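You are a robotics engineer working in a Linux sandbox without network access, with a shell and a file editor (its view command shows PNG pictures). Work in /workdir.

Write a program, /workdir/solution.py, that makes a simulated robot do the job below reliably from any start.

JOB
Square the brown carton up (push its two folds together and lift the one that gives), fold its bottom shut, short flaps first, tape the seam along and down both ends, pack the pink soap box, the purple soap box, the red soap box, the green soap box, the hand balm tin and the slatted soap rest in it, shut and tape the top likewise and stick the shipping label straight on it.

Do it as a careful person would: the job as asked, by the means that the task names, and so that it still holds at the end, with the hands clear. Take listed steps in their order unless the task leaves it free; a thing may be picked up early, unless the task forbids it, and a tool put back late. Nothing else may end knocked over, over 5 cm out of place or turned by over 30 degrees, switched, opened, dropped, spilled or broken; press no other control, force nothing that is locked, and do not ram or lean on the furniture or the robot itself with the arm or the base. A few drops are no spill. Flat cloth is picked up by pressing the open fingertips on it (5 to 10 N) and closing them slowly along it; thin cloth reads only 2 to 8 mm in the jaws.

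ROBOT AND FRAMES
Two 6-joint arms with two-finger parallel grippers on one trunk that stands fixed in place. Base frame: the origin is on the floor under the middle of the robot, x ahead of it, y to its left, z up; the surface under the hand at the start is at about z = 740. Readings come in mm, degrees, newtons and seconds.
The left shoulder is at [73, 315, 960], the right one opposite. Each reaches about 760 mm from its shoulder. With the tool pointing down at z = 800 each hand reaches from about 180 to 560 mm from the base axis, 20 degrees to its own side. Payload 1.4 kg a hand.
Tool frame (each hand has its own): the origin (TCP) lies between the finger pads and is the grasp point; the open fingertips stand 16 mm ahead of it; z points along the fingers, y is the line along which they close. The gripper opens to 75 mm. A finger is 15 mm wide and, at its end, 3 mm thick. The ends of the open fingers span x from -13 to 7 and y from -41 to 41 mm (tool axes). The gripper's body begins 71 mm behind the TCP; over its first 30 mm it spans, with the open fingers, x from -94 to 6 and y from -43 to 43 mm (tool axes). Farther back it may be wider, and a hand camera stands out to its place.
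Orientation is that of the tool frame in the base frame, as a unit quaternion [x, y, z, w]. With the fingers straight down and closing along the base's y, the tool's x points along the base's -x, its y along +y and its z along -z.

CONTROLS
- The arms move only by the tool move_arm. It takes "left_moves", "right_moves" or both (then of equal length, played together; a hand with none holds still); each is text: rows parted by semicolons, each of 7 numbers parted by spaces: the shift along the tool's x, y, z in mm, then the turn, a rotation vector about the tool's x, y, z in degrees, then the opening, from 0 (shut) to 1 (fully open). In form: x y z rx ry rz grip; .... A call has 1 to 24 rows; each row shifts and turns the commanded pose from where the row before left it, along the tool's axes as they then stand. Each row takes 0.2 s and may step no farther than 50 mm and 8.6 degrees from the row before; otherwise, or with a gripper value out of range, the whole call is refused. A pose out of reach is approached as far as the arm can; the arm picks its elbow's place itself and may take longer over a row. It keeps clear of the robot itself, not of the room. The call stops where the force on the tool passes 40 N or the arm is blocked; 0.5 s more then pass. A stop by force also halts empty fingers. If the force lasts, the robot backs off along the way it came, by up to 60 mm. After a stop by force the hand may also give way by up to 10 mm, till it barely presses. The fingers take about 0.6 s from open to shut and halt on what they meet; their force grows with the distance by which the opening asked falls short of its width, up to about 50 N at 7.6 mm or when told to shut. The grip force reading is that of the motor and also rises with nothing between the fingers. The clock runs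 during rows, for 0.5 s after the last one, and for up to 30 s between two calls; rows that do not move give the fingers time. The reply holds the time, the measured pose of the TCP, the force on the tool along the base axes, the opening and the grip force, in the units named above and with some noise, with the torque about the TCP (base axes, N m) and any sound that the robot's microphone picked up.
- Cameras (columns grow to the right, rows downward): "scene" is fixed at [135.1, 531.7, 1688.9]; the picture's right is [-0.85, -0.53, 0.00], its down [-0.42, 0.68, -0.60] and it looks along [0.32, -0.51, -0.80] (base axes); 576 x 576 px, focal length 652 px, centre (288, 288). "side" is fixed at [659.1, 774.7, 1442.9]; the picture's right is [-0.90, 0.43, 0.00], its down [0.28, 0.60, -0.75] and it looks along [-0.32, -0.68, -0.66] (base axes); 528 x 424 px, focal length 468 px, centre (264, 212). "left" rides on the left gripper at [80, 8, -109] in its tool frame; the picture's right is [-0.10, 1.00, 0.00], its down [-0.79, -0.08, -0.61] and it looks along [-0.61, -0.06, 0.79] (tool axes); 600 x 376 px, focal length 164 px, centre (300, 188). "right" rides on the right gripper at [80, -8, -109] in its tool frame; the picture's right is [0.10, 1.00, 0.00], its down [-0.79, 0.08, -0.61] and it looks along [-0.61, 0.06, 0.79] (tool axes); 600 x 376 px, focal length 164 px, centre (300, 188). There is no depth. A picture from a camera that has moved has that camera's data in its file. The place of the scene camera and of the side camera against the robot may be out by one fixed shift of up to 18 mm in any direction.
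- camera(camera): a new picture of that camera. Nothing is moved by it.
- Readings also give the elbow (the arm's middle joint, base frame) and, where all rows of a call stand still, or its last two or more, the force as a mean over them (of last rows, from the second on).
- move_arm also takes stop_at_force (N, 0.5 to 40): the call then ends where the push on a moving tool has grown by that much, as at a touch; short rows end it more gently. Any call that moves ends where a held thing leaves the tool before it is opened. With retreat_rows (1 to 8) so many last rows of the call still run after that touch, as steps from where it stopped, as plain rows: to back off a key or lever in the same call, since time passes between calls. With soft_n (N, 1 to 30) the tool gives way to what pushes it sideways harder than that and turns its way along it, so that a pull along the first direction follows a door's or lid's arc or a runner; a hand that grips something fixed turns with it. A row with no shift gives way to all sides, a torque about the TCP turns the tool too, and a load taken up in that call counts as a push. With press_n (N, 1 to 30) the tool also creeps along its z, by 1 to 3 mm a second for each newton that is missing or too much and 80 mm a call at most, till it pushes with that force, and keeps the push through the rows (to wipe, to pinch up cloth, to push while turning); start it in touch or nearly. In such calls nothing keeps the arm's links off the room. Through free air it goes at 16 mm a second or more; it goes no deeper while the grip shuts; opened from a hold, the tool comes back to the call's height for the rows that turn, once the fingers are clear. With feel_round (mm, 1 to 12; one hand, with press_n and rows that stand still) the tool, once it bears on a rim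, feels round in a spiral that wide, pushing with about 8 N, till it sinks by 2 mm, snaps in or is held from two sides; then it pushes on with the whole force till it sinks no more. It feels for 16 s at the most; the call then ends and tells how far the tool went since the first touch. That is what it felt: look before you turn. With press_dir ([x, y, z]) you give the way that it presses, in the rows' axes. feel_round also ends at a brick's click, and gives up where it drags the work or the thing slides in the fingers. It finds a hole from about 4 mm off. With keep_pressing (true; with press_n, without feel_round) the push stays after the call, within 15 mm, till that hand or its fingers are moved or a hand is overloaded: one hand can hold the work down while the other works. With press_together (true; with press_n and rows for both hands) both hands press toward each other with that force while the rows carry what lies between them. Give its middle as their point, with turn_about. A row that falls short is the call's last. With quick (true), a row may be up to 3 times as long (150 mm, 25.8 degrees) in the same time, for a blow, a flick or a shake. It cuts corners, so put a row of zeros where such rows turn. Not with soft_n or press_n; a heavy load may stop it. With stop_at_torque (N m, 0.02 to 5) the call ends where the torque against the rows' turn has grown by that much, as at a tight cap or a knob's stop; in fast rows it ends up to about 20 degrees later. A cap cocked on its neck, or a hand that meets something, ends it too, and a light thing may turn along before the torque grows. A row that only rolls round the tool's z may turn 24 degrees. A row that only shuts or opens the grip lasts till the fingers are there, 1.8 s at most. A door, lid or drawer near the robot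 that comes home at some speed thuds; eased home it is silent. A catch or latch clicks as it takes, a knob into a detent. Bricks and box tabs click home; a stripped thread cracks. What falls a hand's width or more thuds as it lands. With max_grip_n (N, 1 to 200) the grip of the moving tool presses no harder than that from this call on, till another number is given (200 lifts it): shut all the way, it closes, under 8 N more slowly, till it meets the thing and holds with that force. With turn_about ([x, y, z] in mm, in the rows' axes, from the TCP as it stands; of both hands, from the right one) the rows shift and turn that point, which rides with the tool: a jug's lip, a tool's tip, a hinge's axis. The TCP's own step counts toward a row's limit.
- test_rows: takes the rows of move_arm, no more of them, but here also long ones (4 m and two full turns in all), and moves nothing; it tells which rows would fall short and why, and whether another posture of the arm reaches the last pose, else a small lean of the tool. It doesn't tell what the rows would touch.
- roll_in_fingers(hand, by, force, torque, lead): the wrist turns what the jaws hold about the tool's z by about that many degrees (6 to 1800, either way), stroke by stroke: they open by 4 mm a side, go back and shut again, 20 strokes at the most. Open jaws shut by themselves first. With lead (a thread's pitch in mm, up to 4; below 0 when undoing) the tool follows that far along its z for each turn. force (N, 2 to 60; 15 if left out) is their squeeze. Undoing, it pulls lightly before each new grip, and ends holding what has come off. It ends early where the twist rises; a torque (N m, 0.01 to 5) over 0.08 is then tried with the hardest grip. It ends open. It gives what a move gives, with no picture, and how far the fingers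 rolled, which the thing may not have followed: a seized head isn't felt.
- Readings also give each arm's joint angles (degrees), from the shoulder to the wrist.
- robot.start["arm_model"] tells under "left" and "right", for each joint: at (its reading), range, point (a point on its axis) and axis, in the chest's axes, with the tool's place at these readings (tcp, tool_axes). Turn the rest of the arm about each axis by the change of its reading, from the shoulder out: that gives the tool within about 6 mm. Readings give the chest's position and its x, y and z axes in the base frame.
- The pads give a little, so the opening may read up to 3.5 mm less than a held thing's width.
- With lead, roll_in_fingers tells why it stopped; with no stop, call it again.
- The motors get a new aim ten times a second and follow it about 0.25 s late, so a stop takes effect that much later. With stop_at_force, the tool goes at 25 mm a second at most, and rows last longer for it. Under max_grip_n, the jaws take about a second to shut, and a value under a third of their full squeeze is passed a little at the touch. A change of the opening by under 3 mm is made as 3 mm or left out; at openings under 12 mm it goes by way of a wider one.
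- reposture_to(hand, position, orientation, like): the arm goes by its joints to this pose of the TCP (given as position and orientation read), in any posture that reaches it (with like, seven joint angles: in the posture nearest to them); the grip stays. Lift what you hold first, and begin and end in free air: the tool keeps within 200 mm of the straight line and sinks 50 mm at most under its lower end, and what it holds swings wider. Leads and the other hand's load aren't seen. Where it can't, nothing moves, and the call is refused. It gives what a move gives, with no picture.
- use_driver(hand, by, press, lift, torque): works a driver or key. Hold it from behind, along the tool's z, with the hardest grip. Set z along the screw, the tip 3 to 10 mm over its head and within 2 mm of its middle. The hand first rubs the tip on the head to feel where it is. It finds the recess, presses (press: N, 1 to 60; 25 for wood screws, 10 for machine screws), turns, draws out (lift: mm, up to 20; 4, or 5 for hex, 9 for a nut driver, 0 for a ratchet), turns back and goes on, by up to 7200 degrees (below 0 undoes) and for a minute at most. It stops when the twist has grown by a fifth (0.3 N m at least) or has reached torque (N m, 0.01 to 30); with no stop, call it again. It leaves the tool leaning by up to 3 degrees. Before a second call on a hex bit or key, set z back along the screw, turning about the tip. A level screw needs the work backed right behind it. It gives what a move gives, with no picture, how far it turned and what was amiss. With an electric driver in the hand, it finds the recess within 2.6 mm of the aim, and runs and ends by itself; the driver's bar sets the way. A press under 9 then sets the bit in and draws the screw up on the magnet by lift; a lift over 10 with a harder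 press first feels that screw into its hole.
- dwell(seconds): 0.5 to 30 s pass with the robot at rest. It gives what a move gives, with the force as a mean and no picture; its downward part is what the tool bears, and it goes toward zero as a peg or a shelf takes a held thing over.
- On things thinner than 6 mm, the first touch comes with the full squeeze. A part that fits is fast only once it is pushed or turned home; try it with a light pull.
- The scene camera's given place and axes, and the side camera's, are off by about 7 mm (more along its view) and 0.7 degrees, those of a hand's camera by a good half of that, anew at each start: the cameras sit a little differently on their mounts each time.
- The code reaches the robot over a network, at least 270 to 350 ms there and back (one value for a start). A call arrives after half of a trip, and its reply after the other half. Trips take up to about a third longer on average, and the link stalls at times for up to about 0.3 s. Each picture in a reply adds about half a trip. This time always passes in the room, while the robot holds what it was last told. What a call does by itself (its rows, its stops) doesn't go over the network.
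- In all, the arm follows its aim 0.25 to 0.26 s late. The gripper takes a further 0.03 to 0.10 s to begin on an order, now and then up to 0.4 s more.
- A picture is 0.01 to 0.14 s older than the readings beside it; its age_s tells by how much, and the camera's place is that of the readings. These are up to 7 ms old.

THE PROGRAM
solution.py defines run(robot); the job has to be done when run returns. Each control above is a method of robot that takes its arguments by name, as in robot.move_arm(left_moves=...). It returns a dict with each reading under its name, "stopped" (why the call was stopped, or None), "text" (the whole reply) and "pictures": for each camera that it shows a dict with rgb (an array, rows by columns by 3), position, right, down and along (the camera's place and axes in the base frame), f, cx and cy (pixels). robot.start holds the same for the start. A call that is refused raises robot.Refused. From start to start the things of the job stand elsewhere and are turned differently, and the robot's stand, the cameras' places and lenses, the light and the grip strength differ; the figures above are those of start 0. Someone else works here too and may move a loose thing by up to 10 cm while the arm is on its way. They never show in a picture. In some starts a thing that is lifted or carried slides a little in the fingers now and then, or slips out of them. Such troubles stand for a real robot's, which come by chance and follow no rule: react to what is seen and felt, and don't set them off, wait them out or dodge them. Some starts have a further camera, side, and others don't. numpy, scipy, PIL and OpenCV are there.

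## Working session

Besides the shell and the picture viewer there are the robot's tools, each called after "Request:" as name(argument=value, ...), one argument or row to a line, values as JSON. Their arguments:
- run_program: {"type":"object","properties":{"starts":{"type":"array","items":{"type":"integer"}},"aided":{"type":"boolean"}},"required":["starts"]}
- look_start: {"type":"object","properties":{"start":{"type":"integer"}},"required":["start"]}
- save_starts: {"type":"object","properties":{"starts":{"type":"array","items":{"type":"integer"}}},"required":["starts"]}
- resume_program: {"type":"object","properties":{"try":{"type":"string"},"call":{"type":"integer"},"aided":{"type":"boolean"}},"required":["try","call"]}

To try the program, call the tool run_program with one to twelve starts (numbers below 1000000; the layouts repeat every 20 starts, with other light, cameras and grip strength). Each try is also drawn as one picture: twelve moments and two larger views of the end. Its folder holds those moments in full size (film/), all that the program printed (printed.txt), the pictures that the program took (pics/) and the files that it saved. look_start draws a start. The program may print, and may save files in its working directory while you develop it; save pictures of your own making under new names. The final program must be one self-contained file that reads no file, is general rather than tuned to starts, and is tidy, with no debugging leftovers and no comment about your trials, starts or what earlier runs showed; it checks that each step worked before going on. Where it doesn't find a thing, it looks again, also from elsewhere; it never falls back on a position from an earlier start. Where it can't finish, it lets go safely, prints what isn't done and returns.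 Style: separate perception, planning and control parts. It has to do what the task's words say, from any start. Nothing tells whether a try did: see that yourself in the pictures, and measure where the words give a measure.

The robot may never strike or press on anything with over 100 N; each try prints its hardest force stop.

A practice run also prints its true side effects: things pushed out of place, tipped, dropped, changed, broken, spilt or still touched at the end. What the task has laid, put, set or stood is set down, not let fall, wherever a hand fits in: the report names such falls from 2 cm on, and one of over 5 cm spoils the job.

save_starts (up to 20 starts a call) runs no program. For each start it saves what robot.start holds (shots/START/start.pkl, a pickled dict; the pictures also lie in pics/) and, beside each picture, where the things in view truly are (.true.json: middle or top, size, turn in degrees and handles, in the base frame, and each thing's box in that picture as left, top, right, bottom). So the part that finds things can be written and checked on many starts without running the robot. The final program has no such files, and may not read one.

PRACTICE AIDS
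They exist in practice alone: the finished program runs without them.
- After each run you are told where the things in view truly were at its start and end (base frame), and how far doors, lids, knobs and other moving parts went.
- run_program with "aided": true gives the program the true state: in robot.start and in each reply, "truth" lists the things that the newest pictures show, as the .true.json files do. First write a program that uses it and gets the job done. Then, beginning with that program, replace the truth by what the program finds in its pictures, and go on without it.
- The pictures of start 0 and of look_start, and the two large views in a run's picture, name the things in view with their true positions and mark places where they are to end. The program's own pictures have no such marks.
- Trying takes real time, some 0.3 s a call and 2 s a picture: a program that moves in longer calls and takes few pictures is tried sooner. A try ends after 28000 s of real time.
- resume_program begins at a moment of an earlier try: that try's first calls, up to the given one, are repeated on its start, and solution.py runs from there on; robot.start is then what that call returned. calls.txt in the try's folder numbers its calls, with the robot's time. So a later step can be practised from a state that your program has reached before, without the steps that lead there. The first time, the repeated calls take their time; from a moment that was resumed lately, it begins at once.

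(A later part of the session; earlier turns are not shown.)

Request:
run_program(
  starts=[3,21,22,4,25,26,7,29,31,34,36,37],
  aided=true,
)

```text
start 3: the program ran to its end; ended at 89 s after 35 calls; force stops 0; side effects: none; picture: runs/063_start3/film.png
truly, at the start (base frame, mm): pink soap box middle [342.0, 325.0, 766.0], turned -79.0 degrees; brown carton inside top [344.0, 58.0, 823.0], turned -88.0 degrees; purple soap box middle [355.0, 236.0, 766.0], turned -81.0 degrees; red soap box middle [454.0, 340.0, 766.0], turned -83.0 degrees; green soap box middle [467.0, 251.0, 766.0], turned -85.0 degrees; hand balm tin middle [553.0, 356.0, 763.0], turned -82.0 degrees; slatted soap rest middle [581.0, 267.0, 760.0], turned 8.0 degrees; shipping label middle [521.0, -464.0, 826.0], turned -95.0 degrees; brown carton back bottom flap middle [302.0, -103.0, 751.0], turned to 0.0 degrees (shut 90.0, open 0.0); brown carton back wall middle [394.0, -100.0, 751.0], turned to 178.0 degrees (shut 90.0, open 0.0); brown carton front bottom flap middle [297.0, 57.0, 742.0], turned to 0.0 degrees (shut 90.0, open 0.0); brown carton left bottom flap middle [300.0, 87.0, 748.0], turned to 0.0 degrees (shut 90.0, open 0.0); brown carton right wall middle [395.0, -130.0, 745.0], turned to 2.0 degrees (shut 90.0, open 0.0); order board middle [460.0, 296.0, 745.0], turned -82.0 degrees; brown carton left wall middle [388.0, 90.0, 748.0], turned to 2.0 degrees (shut 90.0, open 0.0); brown carton back top flap middle [485.0, -97.0, 751.0], turned to 0.0 degrees (shut 90.0, open 0.0)
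truly, at the end (base frame, mm): pink soap box middle [342.0, 325.0, 766.0], turned -79.0 degrees; brown carton inside top [344.0, 58.0, 823.0], turned -88.0 degrees; purple soap box middle [355.0, 236.0, 766.0], turned -81.0 degrees; red soap box middle [454.0, 340.0, 766.0], turned -83.0 degrees; green soap box middle [467.0, 251.0, 766.0], turned -85.0 degrees; hand balm tin middle [553.0, 356.0, 763.0], turned -82.0 degrees; slatted soap rest middle [581.0, 267.0, 760.0], turned 8.0 degrees; shipping label middle [521.0, -464.0, 826.0], turned -95.0 degrees; order board middle [460.0, 296.0, 745.0], turned -82.0 degrees; red tape gun middle [497.0, -324.0, 780.0], turned -5.0 degrees; packing tool board middle [492.0, -399.0, 745.0], turned -95.0 degrees; brown carton right bottom flap middle [307.0, -133.0, 745.0], turned to -0.0 degrees (shut 90.0, open 0.0); brown carton back bottom flap middle [302.0, -103.0, 751.0], turned to 0.0 degrees (shut 90.0, open 0.0); label feeder middle [547.0, -466.0, 788.0], turned -95.0 degrees; brown carton right wall middle [395.0, -130.0, 745.0], turned to 2.0 degrees (shut 90.0, open 0.0); brown carton left bottom flap middle [300.0, 87.0, 748.0], turned to 0.0 degrees (shut 90.0, open 0.0)
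truly, parts that move: brown carton back bottom flap turns from 90 (shut) to 0 (open) degrees: 0 at the start, 0 to 0 on the way, 0 at the end; brown carton back wall turns from 90 (shut) to 0 (open) degrees: 178 at the start, 178 to 178 on the way, 178 at the end; brown carton front bottom flap turns from 90 (shut) to 0 (open) degrees: 0 at the start, 0 to 0 on the way, 0 at the end; brown carton left bottom flap turns from 90 (shut) to 0 (open) degrees: 0 at the start, 0 to 0 on the way, 0 at the end; brown carton right wall turns from 90 (shut) to 0 (open) degrees: 2 at the start, 2 to 2 on the way, 2 at the end; brown carton left wall turns from 90 (shut) to 0 (open) degrees: 2 at the start, 2 to 2 on the way, 2 at the end; brown carton back top flap turns from 90 (shut) to 0 (open) degrees: 0 at the start, 0 to 0 on the way, 0 at the end; brown carton right top flap turns from 90 (shut) to 0 (open) degrees: -0 at the start, -0 to -0 on the way, -0 at the end

start 21: the program ran to its end; ended at 86 s after 35 calls; force stops 0; side effects: none; picture: runs/063_start21/film.png
truly, at the start (base frame, mm): brown carton middle [395.0, 35.0, 742.0], turned -87.0 degrees; pink soap box middle [390.0, 321.0, 766.0], turned -88.0 degrees; brown carton inside top [351.0, 33.0, 823.0], turned -87.0 degrees; purple soap box middle [389.0, 231.0, 766.0], turned -90.0 degrees; red soap box middle [503.0, 320.0, 766.0], turned -92.0 degrees; green soap box middle [502.0, 230.0, 766.0], turned -94.0 degrees; hand balm tin middle [603.0, 321.0, 763.0], turned -91.0 degrees; slatted soap rest middle [618.0, 229.0, 760.0], turned -1.0 degrees; shipping label middle [536.0, -460.0, 826.0], turned -87.0 degrees; brown carton front bottom flap middle [304.0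, 30.0, 742.0], turned to 0.0 degrees (shut 90.0, open 0.0); brown carton left bottom flap middle [307.0, 61.0, 748.0], turned to 0.0 degrees (shut 90.0, open 0.0); brown carton back bottom flap middle [312.0, -129.0, 751.0], turned to 0.0 degrees (shut 90.0, open 0.0); brown carton left wall middle [394.0, 65.0, 748.0], turned to 2.0 degrees (shut 90.0, open 0.0); brown carton back wall middle [403.0, -125.0, 751.0], turned to 178.0 degrees (shut 90.0, open 0.0); brown carton left top flap middle [481.0, 69.0, 748.0], turned to 0.0 degrees (shut 90.0, open 0.0); brown carton front top flap middle [487.0, 39.0, 742.0], turned to 0.0 degrees (shut 90.0, open 0.0)
truly, at the end (base frame, mm): pink soap box middle [390.0, 321.0, 766.0], turned -88.0 degrees; brown carton inside top [351.0, 33.0, 823.0], turned -87.0 degrees; purple soap box middle [389.0, 231.0, 766.0], turned -90.0 degrees; red soap box middle [503.0, 320.0, 766.0], turned -92.0 degrees; green soap box middle [502.0, 230.0, 766.0], turned -94.0 degrees; hand balm tin middle [603.0, 321.0, 763.0], turned -91.0 degrees; slatted soap rest middle [618.0, 229.0, 760.0], turned -1.0 degrees; shipping label middle [536.0, -460.0, 826.0], turned -87.0 degrees; red tape gun middle [492.0, -325.0, 780.0], turned 3.0 degrees; packing tool board middle [498.0, -400.0, 745.0], turned -87.0 degrees; brown carton back bottom flap middle [312.0, -129.0, 751.0], turned to 0.0 degrees (shut 90.0, open 0.0); order board middle [503.0, 275.0, 745.0], turned -91.0 degrees; brown carton back wall middle [403.0, -125.0, 751.0], turned to 178.0 degrees (shut 90.0, open 0.0); label feeder middle [562.0, -459.0, 788.0], turned -87.0 degrees; brown carton left bottom flap middle [307.0, 61.0, 748.0], turned to 0.0 degrees (shut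 90.0, open 0.0); brown carton left wall middle [394.0, 65.0, 748.0], turned to 2.0 degrees (shut 90.0, open 0.0)
truly, parts that move: brown carton front bottom flap turns from 90 (shut) to 0 (open) degrees: 0 at the start, 0 to 0 on the way, 0 at the end; brown carton left bottom flap turns from 90 (shut) to 0 (open) degrees: 0 at the start, 0 to 0 on the way, 0 at the end; brown carton back bottom flap turns from 90 (shut) to 0 (open) degrees: 0 at the start, 0 to 0 on the way, 0 at the end; brown carton left wall turns from 90 (shut) to 0 (open) degrees: 2 at the start, 2 to 2 on the way, 2 at the end; brown carton back wall turns from 90 (shut) to 0 (open) degrees: 178 at the start, 178 to 178 on the way, 178 at the end; brown carton left top flap turns from 90 (shut) to 0 (open) degrees: 0 at the start, 0 to 0 on the way, 0 at the end; brown carton front top flap turns from 90 (shut) to 0 (open) degrees: 0 at the start, 0 to 0 on the way, 0 at the end; brown carton back top flap turns from 90 (shut) to 0 (open) degrees: 0 at the start, 0 to 0 on the way, 0 at the end

start 22: the program ran to its end; ended at 88 s after 35 calls; force stops 0; side effects: none; picture: runs/063_start22/film.png
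truly, at the start (base frame, mm): brown carton middle [372.0, 50.0, 742.0], turned -90.0 degrees; pink soap box middle [360.0, 291.0, 766.0], turned -28.0 degrees; brown carton inside top [327.0, 50.0, 823.0], turned -90.0 degrees; purple soap box middle [437.0, 245.0, 766.0], turned -30.0 degrees; red soap box middle [418.0, 388.0, 766.0], turned -32.0 degrees; green soap box middle [495.0, 342.0, 766.0], turned -34.0 degrees; hand balm tin middle [467.0, 475.0, 763.0], turned -31.0 degrees; slatted soap rest middle [555.0, 441.0, 760.0], turned 59.0 degrees; shipping label middle [428.0, -465.0, 826.0], turned -86.0 degrees; brown carton back bottom flap middle [281.0, -110.0, 751.0], turned to 0.0 degrees (shut 90.0, open 0.0); brown carton front bottom flap middle [281.0, 50.0, 742.0], turned to 0.0 degrees (shut 90.0, open 0.0); brown carton left bottom flap middle [285.0, 80.0, 748.0], turned to 0.0 degrees (shut 90.0, open 0.0); brown carton back wall middle [372.0, -110.0, 751.0], turned to 178.0 degrees (shut 90.0, open 0.0); brown carton left wall middle [372.0, 80.0, 748.0], turned to 2.0 degrees (shut 90.0, open 0.0); brown carton right wall middle [372.0, -140.0, 745.0], turned to 2.0 degrees (shut 90.0, open 0.0); order board middle [456.0, 365.0, 745.0], turned -31.0 degrees
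truly, at the end (base frame, mm): pink soap box middle [360.0, 291.0, 766.0], turned -28.0 degrees; brown carton inside top [327.0, 50.0, 823.0], turned -90.0 degrees; purple soap box middle [437.0, 245.0, 766.0], turned -30.0 degrees; red soap box middle [418.0, 388.0, 766.0], turned -32.0 degrees; green soap box middle [495.0, 342.0, 766.0], turned -34.0 degrees; hand balm tin middle [467.0, 475.0, 763.0], turned -31.0 degrees; slatted soap rest middle [555.0, 441.0, 760.0], turned 59.0 degrees; shipping label middle [428.0, -465.0, 826.0], turned -86.0 degrees; red tape gun middle [382.0, -330.0, 780.0], turned 4.0 degrees; packing tool board middle [389.0, -405.0, 745.0], turned -86.0 degrees; label feeder middle [454.0, -463.0, 788.0], turned -86.0 degrees; order board middle [456.0, 365.0, 745.0], turned -31.0 degrees; brown carton right bottom flap middle [285.0, -140.0, 745.0], turned to -0.0 degrees (shut 90.0, open 0.0); brown carton right wall middle [372.0, -140.0, 745.0], turned to 2.0 degrees (shut 90.0, open 0.0); brown carton back bottom flap middle [281.0, -110.0, 751.0], turned to 0.0 degrees (shut 90.0, open 0.0); brown carton back wall middle [372.0, -110.0, 751.0], turned to 178.0 degrees (shut 90.0, open 0.0)
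truly, parts that move: brown carton back bottom flap turns from 90 (shut) to 0 (open) degrees: 0 at the start, 0 to 0 on the way, 0 at the end; brown carton front bottom flap turns from 90 (shut) to 0 (open) degrees: 0 at the start, 0 to 0 on the way, 0 at the end; brown carton left bottom flap turns from 90 (shut) to 0 (open) degrees: 0 at the start, 0 to 0 on the way, 0 at the end; brown carton back wall turns from 90 (shut) to 0 (open) degrees: 178 at the start, 178 to 178 on the way, 178 at the end; brown carton left wall turns from 90 (shut) to 0 (open) degrees: 2 at the start, 2 to 2 on the way, 2 at the end; brown carton right wall turns from 90 (shut) to 0 (open) degrees: 2 at the start, 2 to 2 on the way, 2 at the end; brown carton back top flap turns from 90 (shut) to 0 (open) degrees: 0 at the start, 0 to 0 on the way, 0 at the end; brown carton right top flap turns from 90 (shut) to 0 (open) degrees: -0 at the start, -0 to -0 on the way, -0 at the end

start 4: the program ran to its end; ended at 89 s after 35 calls; force stops 0; side effects: none; picture: runs/063_start4/film.png
truly, at the start (base frame, mm): brown carton middle [372.0, 150.0, 742.0], turned -90.0 degrees; pink soap box middle [503.0, 585.0, 766.0], turned -159.0 degrees; brown carton inside top [327.0, 150.0, 823.0], turned -90.0 degrees; purple soap box middle [418.0, 558.0, 766.0], turned -161.0 degrees; red soap box middle [538.0, 478.0, 766.0], turned -163.0 degrees; green soap box middle [452.0, 450.0, 766.0], turned -165.0 degrees; hand balm tin middle [570.0, 383.0, 763.0], turned -162.0 degrees; slatted soap rest middle [488.0, 340.0, 760.0], turned -72.0 degrees; shipping label middle [450.0, -354.0, 826.0], turned -90.0 degrees; brown carton back bottom flap middle [281.0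, -10.0, 751.0], turned to 0.0 degrees (shut 90.0, open 0.0); brown carton back wall middle [372.0, -10.0, 751.0], turned to 178.0 degrees (shut 90.0, open 0.0); brown carton front bottom flap middle [281.0, 150.0, 742.0], turned to 0.0 degrees (shut 90.0, open 0.0); brown carton left bottom flap middle [285.0, 180.0, 748.0], turned to 0.0 degrees (shut 90.0, open 0.0); brown carton left wall middle [372.0, 180.0, 748.0], turned to 2.0 degrees (shut 90.0, open 0.0); brown carton back top flap middle [463.0, -10.0, 751.0], turned to 0.0 degrees (shut 90.0, open 0.0); brown carton front top flap middle [463.0, 150.0, 742.0], turned to 0.0 degrees (shut 90.0, open 0.0)
truly, at the end (base frame, mm): brown carton middle [372.0, 150.0, 742.0], turned -90.0 degrees; pink soap box middle [503.0, 585.0, 766.0], turned -159.0 degrees; brown carton inside top [327.0, 150.0, 823.0], turned -90.0 degrees; purple soap box middle [418.0, 558.0, 766.0], turned -161.0 degrees; red soap box middle [538.0, 478.0, 766.0], turned -163.0 degrees; green soap box middle [452.0, 450.0, 766.0], turned -165.0 degrees; hand balm tin middle [570.0, 383.0, 763.0], turned -162.0 degrees; slatted soap rest middle [488.0, 340.0, 760.0], turned -72.0 degrees; shipping label middle [450.0, -354.0, 826.0], turned -90.0 degrees; label feeder middle [476.0, -354.0, 788.0], turned -90.0 degrees; packing tool board middle [416.0, -292.0, 745.0], turned -90.0 degrees; red tape gun middle [414.0, -217.0, 780.0], turned 0.0 degrees; brown carton left bottom flap middle [285.0, 180.0, 748.0], turned to 0.0 degrees (shut 90.0, open 0.0); brown carton left wall middle [372.0, 180.0, 748.0], turned to 2.0 degrees (shut 90.0, open 0.0); brown carton front bottom flap middle [281.0, 150.0, 742.0], turned to 0.0 degrees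 (shut 90.0, open 0.0); order board middle [495.0, 464.0, 745.0], turned -162.0 degrees
truly, parts that move: brown carton back bottom flap turns from 90 (shut) to 0 (open) degrees: 0 at the start, 0 to 0 on the way, 0 at the end; brown carton back wall turns from 90 (shut) to 0 (open) degrees: 178 at the start, 178 to 178 on the way, 178 at the end; brown carton front bottom flap turns from 90 (shut) to 0 (open) degrees: 0 at the start, 0 to 0 on the way, 0 at the end; brown carton left bottom flap turns from 90 (shut) to 0 (open) degrees: 0 at the start, 0 to 0 on the way, 0 at the end; brown carton left wall turns from 90 (shut) to 0 (open) degrees: 2 at the start, 2 to 2 on the way, 2 at the end; brown carton back top flap turns from 90 (shut) to 0 (open) degrees: 0 at the start, 0 to 0 on the way, 0 at the end; brown carton front top flap turns from 90 (shut) to 0 (open) degrees: 0 at the start, 0 to 0 on the way, 0 at the end; brown carton right bottom flap turns from 90 (shut) to 0 (open) degrees: -0 at the start, -0 to -0 on the way, -0 at the end

start 25: the program ran to its end; ended at 88 s after 35 calls; force stops 0; side effects: none; picture: runs/063_start25/film.png
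truly, at the start (base frame, mm): brown carton middle [372.0, 100.0, 742.0], turned -90.0 degrees; pink soap box middle [402.0, 293.0, 766.0], turned 6.0 degrees; brown carton inside top [327.0, 100.0, 823.0], turned -90.0 degrees; purple soap box middle [492.0, 297.0, 766.0], turned 4.0 degrees; red soap box middle [397.0, 406.0, 766.0], turned 2.0 degrees; green soap box middle [487.0, 410.0, 766.0], turned 0.0 degrees; hand balm tin middle [391.0, 506.0, 763.0], turned 3.0 degrees; slatted soap rest middle [482.0, 526.0, 760.0], turned 93.0 degrees; shipping label middle [440.0, -424.0, 826.0], turned -100.0 degrees; brown carton back bottom flap middle [281.0, -60.0, 751.0], turned to 0.0 degrees (shut 90.0, open 0.0); brown carton front bottom flap middle [281.0, 100.0, 742.0], turned to 0.0 degrees (shut 90.0, open 0.0); brown carton left bottom flap middle [285.0, 130.0, 748.0], turned to 0.0 degrees (shut 90.0, open 0.0); brown carton back wall middle [372.0, -60.0, 751.0], turned to 178.0 degrees (shut 90.0, open 0.0); brown carton left wall middle [372.0, 130.0, 748.0], turned to 2.0 degrees (shut 90.0, open 0.0); brown carton back top flap middle [463.0, -60.0, 751.0], turned to 0.0 degrees (shut 90.0, open 0.0); brown carton front top flap middle [463.0, 100.0, 742.0], turned to 0.0 degrees (shut 90.0, open 0.0)
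truly, at the end (base frame, mm): brown carton middle [372.0, 100.0, 742.0], turned -90.0 degrees; pink soap box middle [402.0, 293.0, 766.0], turned 6.0 degrees; brown carton inside top [327.0, 100.0, 823.0], turned -90.0 degrees; purple soap box middle [492.0, 297.0, 766.0], turned 4.0 degrees; red soap box middle [397.0, 406.0, 766.0], turned 2.0 degrees; green soap box middle [487.0, 410.0, 766.0], turned 0.0 degrees; hand balm tin middle [391.0, 506.0, 763.0], turned 3.0 degrees; slatted soap rest middle [482.0, 526.0, 760.0], turned 93.0 degrees; shipping label middle [440.0, -424.0, 826.0], turned -100.0 degrees; red tape gun middle [427.0, -283.0, 780.0], turned -10.0 degrees; packing tool board middle [416.0, -357.0, 745.0], turned -100.0 degrees; label feeder middle [466.0, -428.0, 788.0], turned -100.0 degrees; order board middle [442.0, 408.0, 745.0], turned 3.0 degrees; brown carton left bottom flap middle [285.0, 130.0, 748.0], turned to 0.0 degrees (shut 90.0, open 0.0); brown carton left wall middle [372.0, 130.0, 748.0], turned to 2.0 degrees (shut 90.0, open 0.0); brown carton front bottom flap middle [281.0, 100.0, 742.0], turned to 0.0 degrees (shut 90.0, open 0.0)
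truly, parts that move: brown carton back bottom flap turns from 90 (shut) to 0 (open) degrees: 0 at the start, 0 to 0 on the way, 0 at the end; brown carton front bottom flap turns from 90 (shut) to 0 (open) degrees: 0 at the start, 0 to 0 on the way, 0 at the end; brown carton left bottom flap turns from 90 (shut) to 0 (open) degrees: 0 at the start, 0 to 0 on the way, 0 at the end; brown carton back wall turns from 90 (shut) to 0 (open) degrees: 178 at the start, 178 to 178 on the way, 178 at the end; brown carton left wall turns from 90 (shut) to 0 (open) degrees: 2 at the start, 2 to 2 on the way, 2 at the end; brown carton back top flap turns from 90 (shut) to 0 (open) degrees: 0 at the start, 0 to 0 on the way, 0 at the end; brown carton front top flap turns from 90 (shut) to 0 (open) degrees: 0 at the start, 0 to 0 on the way, 0 at the end; brown carton right bottom flap turns from 90 (shut) to 0 (open) degrees: -0 at the start, -0 to -0 on the way, -0 at the end

start 26: the program ran to its end; ended at 89 s after 35 calls; force stops 0; side effects: none; picture: runs/063_start26/film.png
truly, at the start (base frame, mm): brown carton middle [316.0, 65.0, 742.0], turned -87.0 degrees; pink soap box middle [261.0, 390.0, 766.0], turned -102.0 degrees; brown carton inside top [271.0, 63.0, 823.0], turned -87.0 degrees; purple soap box middle [238.0, 303.0, 766.0], turned -104.0 degrees; red soap box middle [370.0, 361.0, 766.0], turned -106.0 degrees; green soap box middle [347.0, 274.0, 766.0], turned -108.0 degrees; hand balm tin middle [467.0, 338.0, 763.0], turned -105.0 degrees; slatted soap rest middle [459.0, 245.0, 760.0], turned -15.0 degrees; shipping label middle [429.0, -464.0, 826.0], turned -72.0 degrees; brown carton front bottom flap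 middle [225.0, 60.0, 742.0], turned to 0.0 degrees (shut 90.0, open 0.0); brown carton left bottom flap middle [227.0, 90.0, 748.0], turned to 0.0 degrees (shut 90.0, open 0.0); order board middle [359.0, 318.0, 745.0], turned -105.0 degrees; brown carton left wall middle [314.0, 95.0, 748.0], turned to 2.0 degrees (shut 90.0, open 0.0); brown carton back bottom flap middle [234.0, -99.0, 751.0], turned to 0.0 degrees (shut 90.0, open 0.0); brown carton back wall middle [325.0, -94.0, 751.0], turned to 178.0 degrees (shut 90.0, open 0.0); brown carton left top flap middle [402.0, 100.0, 748.0], turned to 0.0 degrees (shut 90.0, open 0.0)
truly, at the end (base frame, mm): brown carton middle [316.0, 65.0, 742.0], turned -87.0 degrees; pink soap box middle [261.0, 390.0, 766.0], turned -102.0 degrees; brown carton inside top [271.0, 63.0, 823.0], turned -87.0 degrees; purple soap box middle [238.0, 303.0, 766.0], turned -104.0 degrees; red soap box middle [370.0, 361.0, 766.0], turned -106.0 degrees; green soap box middle [347.0, 274.0, 766.0], turned -108.0 degrees; hand balm tin middle [467.0, 338.0, 763.0], turned -105.0 degrees; slatted soap rest middle [459.0, 245.0, 760.0], turned -15.0 degrees; shipping label middle [429.0, -464.0, 826.0], turned -72.0 degrees; red tape gun middle [352.0, -345.0, 780.0], turned 18.0 degrees; order board middle [359.0, 318.0, 745.0], turned -105.0 degrees; packing tool board middle [377.0, -416.0, 745.0], turned -72.0 degrees; label feeder middle [453.0, -457.0, 788.0], turned -72.0 degrees; brown carton right bottom flap middle [239.0, -129.0, 745.0], turned to -0.0 degrees (shut 90.0, open 0.0); brown carton right wall middle [327.0, -125.0, 745.0], turned to 2.0 degrees (shut 90.0, open 0.0); brown carton left wall middle [314.0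, 95.0, 748.0], turned to 2.0 degrees (shut 90.0, open 0.0)
truly, parts that move: brown carton front bottom flap turns from 90 (shut) to 0 (open) degrees: 0 at the start, 0 to 0 on the way, 0 at the end; brown carton left bottom flap turns from 90 (shut) to 0 (open) degrees: 0 at the start, 0 to 0 on the way, 0 at the end; brown carton left wall turns from 90 (shut) to 0 (open) degrees: 2 at the start, 2 to 2 on the way, 2 at the end; brown carton back bottom flap turns from 90 (shut) to 0 (open) degrees: 0 at the start, 0 to 0 on the way, 0 at the end; brown carton back wall turns from 90 (shut) to 0 (open) degrees: 178 at the start, 178 to 178 on the way, 178 at the end; brown carton left top flap turns from 90 (shut) to 0 (open) degrees: 0 at the start, 0 to 0 on the way, 0 at the end; brown carton front top flap turns from 90 (shut) to 0 (open) degrees: 0 at the start, 0 to 0 on the way, 0 at the end; brown carton back top flap turns from 90 (shut) to 0 (open) degrees: 0 at the start, 0 to 0 on the way, 0 at the end

start 7: the program ran to its end; ended at 88 s after 35 calls; force stops 0; side effects: none; picture: runs/063_start7/film.png
truly, at the start (base frame, mm): brown carton middle [293.0, 27.0, 742.0], turned -97.0 degrees; pink soap box middle [250.0, 331.0, 766.0], turned -78.0 degrees; brown carton inside top [248.0, 32.0, 823.0], turned -97.0 degrees; purple soap box middle [264.0, 242.0, 766.0], turned -80.0 degrees; red soap box middle [362.0, 348.0, 766.0], turned -82.0 degrees; green soap box middle [376.0, 260.0, 766.0], turned -84.0 degrees; hand balm tin middle [460.0, 366.0, 763.0], turned -81.0 degrees; slatted soap rest middle [490.0, 278.0, 760.0], turned 9.0 degrees; shipping label middle [429.0, -467.0, 826.0], turned -79.0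 degrees; brown carton back wall middle [273.0, -132.0, 751.0], turned to 178.0 degrees (shut 90.0, open 0.0); brown carton left wall middle [296.0, 57.0, 748.0], turned to 2.0 degrees (shut 90.0, open 0.0); brown carton front bottom flap middle [202.0, 38.0, 742.0], turned to 0.0 degrees (shut 90.0, open 0.0); brown carton left bottom flap middle [210.0, 67.0, 748.0], turned to 0.0 degrees (shut 90.0, open 0.0); brown carton back bottom flap middle [182.0, -121.0, 751.0], turned to 0.0 degrees (shut 90.0, open 0.0); brown carton front top flap middle [383.0, 16.0, 742.0], turned to 0.0 degrees (shut 90.0, open 0.0); brown carton left top flap middle [383.0, 46.0, 748.0], turned to 0.0 degrees (shut 90.0, open 0.0)
truly, at the end (base frame, mm): brown carton middle [293.0, 27.0, 742.0], turned -97.0 degrees; pink soap box middle [250.0, 331.0, 766.0], turned -78.0 degrees; brown carton inside top [248.0, 32.0, 823.0], turned -97.0 degrees; purple soap box middle [264.0, 242.0, 766.0], turned -80.0 degrees; red soap box middle [362.0, 348.0, 766.0], turned -82.0 degrees; green soap box middle [376.0, 260.0, 766.0], turned -84.0 degrees; hand balm tin middle [460.0, 366.0, 763.0], turned -81.0 degrees; slatted soap rest middle [490.0, 278.0, 760.0], turned 9.0 degrees; shipping label middle [429.0, -467.0, 826.0], turned -79.0 degrees; red tape gun middle [366.0, -339.0, 780.0], turned 11.0 degrees; order board middle [368.0, 304.0, 745.0], turned -81.0 degrees; packing tool board middle [382.0, -413.0, 745.0], turned -79.0 degrees; label feeder middle [454.0, -462.0, 788.0], turned -79.0 degrees; brown carton right wall middle [269.0, -162.0, 745.0], turned to 2.0 degrees (shut 90.0, open 0.0); brown carton back wall middle [273.0, -132.0, 751.0], turned to 178.0 degrees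 (shut 90.0, open 0.0); brown carton back top flap middle [364.0, -143.0, 751.0], turned to 0.0 degrees (shut 90.0, open 0.0)
truly, parts that move: brown carton back wall turns from 90 (shut) to 0 (open) degrees: 178 at the start, 178 to 178 on the way, 178 at the end; brown carton left wall turns from 90 (shut) to 0 (open) degrees: 2 at the start, 2 to 2 on the way, 2 at the end; brown carton front bottom flap turns from 90 (shut) to 0 (open) degrees: 0 at the start, 0 to 0 on the way, 0 at the end; brown carton left bottom flap turns from 90 (shut) to 0 (open) degrees: 0 at the start, 0 to 0 on the way, 0 at the end; brown carton back bottom flap turns from 90 (shut) to 0 (open) degrees: 0 at the start, 0 to 0 on the way, 0 at the end; brown carton front top flap turns from 90 (shut) to 0 (open) degrees: 0 at the start, 0 to 0 on the way, 0 at the end; brown carton left top flap turns from 90 (shut) to 0 (open) degrees: 0 at the start, 0 to 0 on the way, 0 at the end; brown carton back top flap turns from 90 (shut) to 0 (open) degrees: 0 at the start, 0 to 0 on the way, 0 at the end

start 29: the program ran to its end; ended at 87 s after 35 calls; force stops 0; side effects: none; picture: runs/063_start29/film.png
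truly, at the start (base frame, mm): brown carton middle [363.0, 51.0, 742.0], turned -89.0 degrees; pink soap box middle [291.0, 333.0, 766.0], turned -83.0 degrees; brown carton inside top [318.0, 50.0, 823.0], turned -89.0 degrees; purple soap box middle [298.0, 243.0, 766.0], turned -85.0 degrees; red soap box middle [404.0, 341.0, 766.0], turned -87.0 degrees; green soap box middle [410.0, 251.0, 766.0], turned -89.0 degrees; hand balm tin middle [503.0, 350.0, 763.0], turned -86.0 degrees; slatted soap rest middle [526.0, 260.0, 760.0], turned 4.0 degrees; shipping label middle [478.0, -448.0, 826.0], turned -85.0 degrees; brown carton back bottom flap middle [274.0, -110.0, 751.0], turned to 0.0 degrees (shut 90.0, open 0.0); order board middle [407.0, 296.0, 745.0], turned -86.0 degrees; brown carton back wall middle [365.0, -109.0, 751.0], turned to 178.0 degrees (shut 90.0, open 0.0); brown carton front bottom flap middle [271.0, 49.0, 742.0], turned to 0.0 degrees (shut 90.0, open 0.0); brown carton left bottom flap middle [275.0, 80.0, 748.0], turned to 0.0 degrees (shut 90.0, open 0.0); brown carton right wall middle [366.0, -139.0, 745.0], turned to 2.0 degrees (shut 90.0, open 0.0); brown carton left wall middle [362.0, 81.0, 748.0], turned to 2.0 degrees (shut 90.0, open 0.0)
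truly, at the end (base frame, mm): pink soap box middle [291.0, 333.0, 766.0], turned -83.0 degrees; brown carton inside top [318.0, 50.0, 823.0], turned -89.0 degrees; purple soap box middle [298.0, 243.0, 766.0], turned -85.0 degrees; red soap box middle [404.0, 341.0, 766.0], turned -87.0 degrees; green soap box middle [410.0, 251.0, 766.0], turned -89.0 degrees; hand balm tin middle [503.0, 350.0, 763.0], turned -86.0 degrees; slatted soap rest middle [526.0, 260.0, 760.0], turned 4.0 degrees; shipping label middle [478.0, -448.0, 826.0], turned -85.0 degrees; red tape gun middle [429.0, -315.0, 780.0], turned 5.0 degrees; order board middle [407.0, 296.0, 745.0], turned -86.0 degrees; packing tool board middle [437.0, -390.0, 745.0], turned -85.0 degrees; label feeder middle [504.0, -446.0, 788.0], turned -85.0 degrees; brown carton right bottom flap middle [278.0, -140.0, 745.0], turned to -0.0 degrees (shut 90.0, open 0.0); brown carton right wall middle [366.0, -139.0, 745.0], turned to 2.0 degrees (shut 90.0, open 0.0); brown carton back bottom flap middle [274.0, -110.0, 751.0], turned to 0.0 degrees (shut 90.0, open 0.0); brown carton back wall middle [365.0, -109.0, 751.0], turned to 178.0 degrees (shut 90.0, open 0.0)
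truly, parts that move: brown carton back bottom flap turns from 90 (shut) to 0 (open) degrees: 0 at the start, 0 to 0 on the way, 0 at the end; brown carton back wall turns from 90 (shut) to 0 (open) degrees: 178 at the start, 178 to 178 on the way, 178 at the end; brown carton front bottom flap turns from 90 (shut) to 0 (open) degrees: 0 at the start, 0 to 0 on the way, 0 at the end; brown carton left bottom flap turns from 90 (shut) to 0 (open) degrees: 0 at the start, 0 to 0 on the way, 0 at the end; brown carton right wall turns from 90 (shut) to 0 (open) degrees: 2 at the start, 2 to 2 on the way, 2 at the end; brown carton left wall turns from 90 (shut) to 0 (open) degrees: 2 at the start, 2 to 2 on the way, 2 at the end; brown carton back top flap turns from 90 (shut) to 0 (open) degrees: 0 at the start, 0 to 0 on the way, 0 at the end; brown carton right top flap turns from 90 (shut) to 0 (open) degrees: -0 at the start, -0 to -0 on the way, -0 at the end

start 31: the program ran to its end; ended at 90 s after 35 calls; force stops 0; side effects: none; picture: runs/063_start31/film.png
truly, at the start (base frame, mm): pink soap box middle [396.0, 411.0, 766.0], turned -92.0 degrees; brown carton inside top [404.0, 129.0, 823.0], turned -101.0 degrees; purple soap box middle [388.0, 321.0, 766.0], turned -94.0 degrees; red soap box middle [508.0, 401.0, 766.0], turned -96.0 degrees; green soap box middle [500.0, 311.0, 766.0], turned -98.0 degrees; hand balm tin middle [608.0, 394.0, 763.0], turned -95.0 degrees; slatted soap rest middle [616.0, 301.0, 760.0], turned -5.0 degrees; shipping label middle [589.0, -420.0, 826.0], turned -83.0 degrees; brown carton back bottom flap middle [327.0, -18.0, 751.0], turned to 0.0 degrees (shut 90.0, open 0.0); brown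 carton back wall middle [416.0, -36.0, 751.0], turned to 178.0 degrees (shut 90.0, open 0.0); brown carton left bottom flap middle [369.0, 168.0, 748.0], turned to 0.0 degrees (shut 90.0, open 0.0); brown carton front bottom flap middle [359.0, 139.0, 742.0], turned to 0.0 degrees (shut 90.0, open 0.0); brown carton left wall middle [454.0, 150.0, 748.0], turned to 2.0 degrees (shut 90.0, open 0.0); brown carton back top flap middle [506.0, -54.0, 751.0], turned to 0.0 degrees (shut 90.0, open 0.0); order board middle [504.0, 356.0, 745.0], turned -95.0 degrees; brown carton front top flap middle [538.0, 102.0, 742.0], turned to 0.0 degrees (shut 90.0, open 0.0)
truly, at the end (base frame, mm): pink soap box middle [396.0, 411.0, 766.0], turned -92.0 degrees; brown carton inside top [404.0, 129.0, 823.0], turned -101.0 degrees; purple soap box middle [388.0, 321.0, 766.0], turned -94.0 degrees; red soap box middle [508.0, 401.0, 766.0], turned -96.0 degrees; green soap box middle [500.0, 311.0, 766.0], turned -98.0 degrees; hand balm tin middle [608.0, 394.0, 763.0], turned -95.0 degrees; slatted soap rest middle [616.0, 301.0, 760.0], turned -5.0 degrees; shipping label middle [589.0, -420.0, 826.0], turned -83.0 degrees; brown carton left bottom flap middle [369.0, 168.0, 748.0], turned to 0.0 degrees (shut 90.0, open 0.0); order board middle [504.0, 356.0, 745.0], turned -95.0 degrees; brown carton front bottom flap middle [359.0, 139.0, 742.0], turned to 0.0 degrees (shut 90.0, open 0.0); red tape gun middle [537.0, -288.0, 780.0], turned 7.0 degrees; packing tool board middle [547.0, -363.0, 745.0], turned -83.0 degrees; brown carton left wall middle [454.0, 150.0, 748.0], turned to 2.0 degrees (shut 90.0, open 0.0); brown carton right bottom flap middle [325.0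, -48.0, 745.0], turned to -0.0 degrees (shut 90.0, open 0.0); label feeder middle [615.0, -417.0, 788.0], turned -83.0 degrees
truly, parts that move: brown carton back bottom flap turns from 90 (shut) to 0 (open) degrees: 0 at the start, 0 to 0 on the way, 0 at the end; brown carton back wall turns from 90 (shut) to 0 (open) degrees: 178 at the start, 178 to 178 on the way, 178 at the end; brown carton left bottom flap turns from 90 (shut) to 0 (open) degrees: 0 at the start, 0 to 0 on the way, 0 at the end; brown carton front bottom flap turns from 90 (shut) to 0 (open) degrees: 0 at the start, 0 to 0 on the way, 0 at the end; brown carton left wall turns from 90 (shut) to 0 (open) degrees: 2 at the start, 2 to 2 on the way, 2 at the end; brown carton back top flap turns from 90 (shut) to 0 (open) degrees: 0 at the start, 0 to 0 on the way, 0 at the end; brown carton front top flap turns from 90 (shut) to 0 (open) degrees: 0 at the start, 0 to 0 on the way, 0 at the end; brown carton right wall turns from 90 (shut) to 0 (open) degrees: 2 at the start, 2 to 2 on the way, 2 at the end

start 34: the program ran to its end; ended at 91 s after 35 calls; force stops 0; side effects: none; picture: runs/063_start34/film.png
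truly, at the start (base frame, mm): brown carton middle [303.0, 6.0, 742.0], turned -93.0 degrees; pink soap box middle [346.0, 417.0, 766.0], turned -175.0 degrees; brown carton inside top [258.0, 8.0, 823.0], turned -93.0 degrees; purple soap box middle [256.0, 414.0, 766.0], turned -177.0 degrees; red soap box middle [349.0, 304.0, 766.0], turned -179.0 degrees; green soap box middle [259.0, 301.0, 766.0], turned 179.0 degrees; hand balm tin middle [354.0, 204.0, 763.0], turned -178.0 degrees; slatted soap rest middle [262.0, 186.0, 760.0], turned -88.0 degrees; shipping label middle [373.0, -521.0, 826.0], turned -101.0 degrees; brown carton left wall middle [304.0, 36.0, 748.0], turned to 2.0 degrees (shut 90.0, open 0.0); brown carton left bottom flap middle [217.0, 40.0, 748.0], turned to 0.0 degrees (shut 90.0, open 0.0); brown carton front bottom flap middle [212.0, 11.0, 742.0], turned to 0.0 degrees (shut 90.0, open 0.0); brown carton left top flap middle [392.0, 31.0, 748.0], turned to 0.0 degrees (shut 90.0, open 0.0); brown carton front top flap middle [394.0, 1.0, 742.0], turned to 0.0 degrees (shut 90.0, open 0.0); brown carton back wall middle [294.0, -154.0, 751.0], turned to 178.0 degrees (shut 90.0, open 0.0); brown carton back bottom flap middle [203.0, -149.0, 751.0], turned to 0.0 degrees (shut 90.0, open 0.0)
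truly, at the end (base frame, mm): brown carton middle [303.0, 6.0, 742.0], turned -93.0 degrees; pink soap box middle [346.0, 417.0, 766.0], turned -175.0 degrees; brown carton inside top [258.0, 8.0, 823.0], turned -93.0 degrees; purple soap box middle [256.0, 414.0, 766.0], turned -177.0 degrees; red soap box middle [349.0, 304.0, 766.0], turned -179.0 degrees; green soap box middle [259.0, 301.0, 766.0], turned 179.0 degrees; hand balm tin middle [354.0, 204.0, 763.0], turned -178.0 degrees; slatted soap rest middle [262.0, 186.0, 760.0], turned -88.0 degrees; shipping label middle [373.0, -521.0, 826.0], turned -101.0 degrees; red tape gun middle [362.0, -380.0, 780.0], turned -11.0 degrees; order board middle [304.0, 303.0, 745.0], turned -178.0 degrees; packing tool board middle [350.0, -454.0, 745.0], turned -101.0 degrees; label feeder middle [398.0, -526.0, 788.0], turned -101.0 degrees; brown carton right wall middle [293.0, -184.0, 745.0], turned to 2.0 degrees (shut 90.0, open 0.0); brown carton back wall middle [294.0, -154.0, 751.0], turned to 178.0 degrees (shut 90.0, open 0.0); brown carton right bottom flap middle [206.0, -179.0, 745.0], turned to -0.0 degrees (shut 90.0, open 0.0)
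truly, parts that move: brown carton left wall turns from 90 (shut) to 0 (open) degrees: 2 at the start, 2 to 2 on the way, 2 at the end; brown carton left bottom flap turns from 90 (shut) to 0 (open) degrees: 0 at the start, 0 to 0 on the way, 0 at the end; brown carton front bottom flap turns from 90 (shut) to 0 (open) degrees: 0 at the start, 0 to 0 on the way, 0 at the end; brown carton left top flap turns from 90 (shut) to 0 (open) degrees: 0 at the start, 0 to 0 on the way, 0 at the end; brown carton front top flap turns from 90 (shut) to 0 (open) degrees: 0 at the start, 0 to 0 on the way, 0 at the end; brown carton back wall turns from 90 (shut) to 0 (open) degrees: 178 at the start, 178 to 178 on the way, 178 at the end; brown carton back bottom flap turns from 90 (shut) to 0 (open) degrees: 0 at the start, 0 to 0 on the way, 0 at the end; brown carton back top flap turns from 90 (shut) to 0 (open) degrees: 0 at the start, 0 to 0 on the way, 0 at the end

start 36: the program ran to its end; ended at 91 s after 35 calls; force stops 0; side effects: none; picture: runs/063_start36/film.png
truly, at the start (base frame, mm): brown carton middle [315.0, 25.0, 742.0], turned -93.0 degrees; pink soap box middle [281.0, 357.0, 766.0], turned -102.0 degrees; brown carton inside top [271.0, 27.0, 823.0], turned -93.0 degrees; purple soap box middle [258.0, 270.0, 766.0], turned -104.0 degrees; red soap box middle [390.0, 328.0, 766.0], turned -106.0 degrees; green soap box middle [367.0, 241.0, 766.0], turned -108.0 degrees; hand balm tin middle [487.0, 304.0, 763.0], turned -105.0 degrees; slatted soap rest middle [478.0, 211.0, 760.0], turned -15.0 degrees; shipping label middle [374.0, -492.0, 826.0], turned -97.0 degrees; brown carton front bottom flap middle [224.0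, 29.0, 742.0], turned to 0.0 degrees (shut 90.0, open 0.0); brown carton left bottom flap middle [229.0, 59.0, 748.0], turned to 0.0 degrees (shut 90.0, open 0.0); brown carton left wall middle [317.0, 55.0, 748.0], turned to 2.0 degrees (shut 90.0, open 0.0); brown carton back bottom flap middle [216.0, -131.0, 751.0], turned to 0.0 degrees (shut 90.0, open 0.0); brown carton back wall middle [307.0, -135.0, 751.0], turned to 178.0 degrees (shut 90.0, open 0.0); brown carton left top flap middle [404.0, 50.0, 748.0], turned to 0.0 degrees (shut 90.0, open 0.0); brown carton front top flap middle [406.0, 20.0, 742.0], turned to 0.0 degrees (shut 90.0, open 0.0)
truly, at the end (base frame, mm): brown carton middle [315.0, 25.0, 742.0], turned -93.0 degrees; pink soap box middle [281.0, 357.0, 766.0], turned -102.0 degrees; brown carton inside top [271.0, 27.0, 823.0], turned -93.0 degrees; purple soap box middle [258.0, 270.0, 766.0], turned -104.0 degrees; red soap box middle [390.0, 328.0, 766.0], turned -106.0 degrees; green soap box middle [367.0, 241.0, 766.0], turned -108.0 degrees; hand balm tin middle [487.0, 304.0, 763.0], turned -105.0 degrees; slatted soap rest middle [478.0, 211.0, 760.0], turned -15.0 degrees; shipping label middle [374.0, -492.0, 826.0], turned -97.0 degrees; red tape gun middle [356.0, -351.0, 780.0], turned -7.0 degrees; packing tool board middle [348.0, -426.0, 745.0], turned -97.0 degrees; label feeder middle [400.0, -495.0, 788.0], turned -97.0 degrees; order board middle [378.0, 284.0, 745.0], turned -105.0 degrees; brown carton right wall middle [306.0, -165.0, 745.0], turned to 2.0 degrees (shut 90.0, open 0.0); brown carton right bottom flap middle [218.0, -161.0, 745.0], turned to -0.0 degrees (shut 90.0, open 0.0); brown carton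 back wall middle [307.0, -135.0, 751.0], turned to 178.0 degrees (shut 90.0, open 0.0)
truly, parts that move: brown carton front bottom flap turns from 90 (shut) to 0 (open) degrees: 0 at the start, 0 to 0 on the way, 0 at the end; brown carton left bottom flap turns from 90 (shut) to 0 (open) degrees: 0 at the start, 0 to 0 on the way, 0 at the end; brown carton left wall turns from 90 (shut) to 0 (open) degrees: 2 at the start, 2 to 2 on the way, 2 at the end; brown carton back bottom flap turns from 90 (shut) to 0 (open) degrees: 0 at the start, 0 to 0 on the way, 0 at the end; brown carton back wall turns from 90 (shut) to 0 (open) degrees: 178 at the start, 178 to 178 on the way, 178 at the end; brown carton left top flap turns from 90 (shut) to 0 (open) degrees: 0 at the start, 0 to 0 on the way, 0 at the end; brown carton front top flap turns from 90 (shut) to 0 (open) degrees: 0 at the start, 0 to 0 on the way, 0 at the end; brown carton back top flap turns from 90 (shut) to 0 (open) degrees: 0 at the start, 0 to 0 on the way, 0 at the end

start 37: the program ran to its end; ended at 88 s after 35 calls; force stops 0; side effects: none; picture: runs/063_start37/film.png
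truly, at the start (base frame, mm): brown carton middle [288.0, 27.0, 742.0], turned -96.0 degrees; pink soap box middle [263.0, 332.0, 766.0], turned -85.0 degrees; brown carton inside top [244.0, 32.0, 823.0], turned -96.0 degrees; purple soap box middle [266.0, 242.0, 766.0], turned -87.0 degrees; red soap box middle [375.0, 336.0, 766.0], turned -89.0 degrees; green soap box middle [379.0, 246.0, 766.0], turned -91.0 degrees; hand balm tin middle [475.0, 343.0, 763.0], turned -88.0 degrees; slatted soap rest middle [495.0, 251.0, 760.0], turned 2.0 degrees; shipping label middle [399.0, -460.0, 826.0], turned -100.0 degrees; brown carton back wall middle [271.0, -132.0, 751.0], turned to 178.0 degrees (shut 90.0, open 0.0); order board middle [377.0, 291.0, 745.0], turned -88.0 degrees; brown carton left wall middle [291.0, 57.0, 748.0], turned to 2.0 degrees (shut 90.0, open 0.0); brown carton front bottom flap middle [197.0, 37.0, 742.0], turned to 0.0 degrees (shut 90.0, open 0.0); brown carton back bottom flap middle [180.0, -122.0, 751.0], turned to 0.0 degrees (shut 90.0, open 0.0); brown carton left bottom flap middle [204.0, 67.0, 748.0], turned to 0.0 degrees (shut 90.0, open 0.0); brown carton front top flap middle [379.0, 18.0, 742.0], turned to 0.0 degrees (shut 90.0, open 0.0)
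truly, at the end (base frame, mm): pink soap box middle [263.0, 332.0, 766.0], turned -85.0 degrees; brown carton inside top [244.0, 32.0, 823.0], turned -96.0 degrees; purple soap box middle [266.0, 242.0, 766.0], turned -87.0 degrees; red soap box middle [375.0, 336.0, 766.0], turned -89.0 degrees; green soap box middle [379.0, 246.0, 766.0], turned -91.0 degrees; hand balm tin middle [475.0, 343.0, 763.0], turned -88.0 degrees; slatted soap rest middle [495.0, 251.0, 760.0], turned 2.0 degrees; shipping label middle [399.0, -460.0, 826.0], turned -100.0 degrees; red tape gun middle [386.0, -319.0, 780.0], turned -10.0 degrees; order board middle [377.0, 291.0, 745.0], turned -88.0 degrees; packing tool board middle [375.0, -393.0, 745.0], turned -100.0 degrees; label feeder middle [425.0, -464.0, 788.0], turned -100.0 degrees; brown carton right wall middle [268.0, -162.0, 745.0], turned to 2.0 degrees (shut 90.0, open 0.0); brown carton back wall middle [271.0, -132.0, 751.0], turned to 178.0 degrees (shut 90.0, open 0.0); brown carton back top flap middle [362.0, -141.0, 751.0], turned to 0.0 degrees (shut 90.0, open 0.0); brown carton back bottom flap middle [180.0, -122.0, 751.0], turned to 0.0 degrees (shut 90.0, open 0.0)
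truly, parts that move: brown carton back wall turns from 90 (shut) to 0 (open) degrees: 178 at the start, 178 to 178 on the way, 178 at the end; brown carton left wall turns from 90 (shut) to 0 (open) degrees: 2 at the start, 2 to 2 on the way, 2 at the end; brown carton front bottom flap turns from 90 (shut) to 0 (open) degrees: 0 at the start, 0 to 0 on the way, 0 at the end; brown carton back bottom flap turns from 90 (shut) to 0 (open) degrees: 0 at the start, 0 to 0 on the way, 0 at the end; brown carton left bottom flap turns from 90 (shut) to 0 (open) degrees: 0 at the start, 0 to 0 on the way, 0 at the end; brown carton front top flap turns from 90 (shut) to 0 (open) degrees: 0 at the start, 0 to 0 on the way, 0 at the end; brown carton back top flap turns from 90 (shut) to 0 (open) degrees: 0 at the start, 0 to 0 on the way, 0 at the end; brown carton right top flap turns from 90 (shut) to 0 (open) degrees: -0 at the start, -0 to -0 on the way, -0 at the end
```

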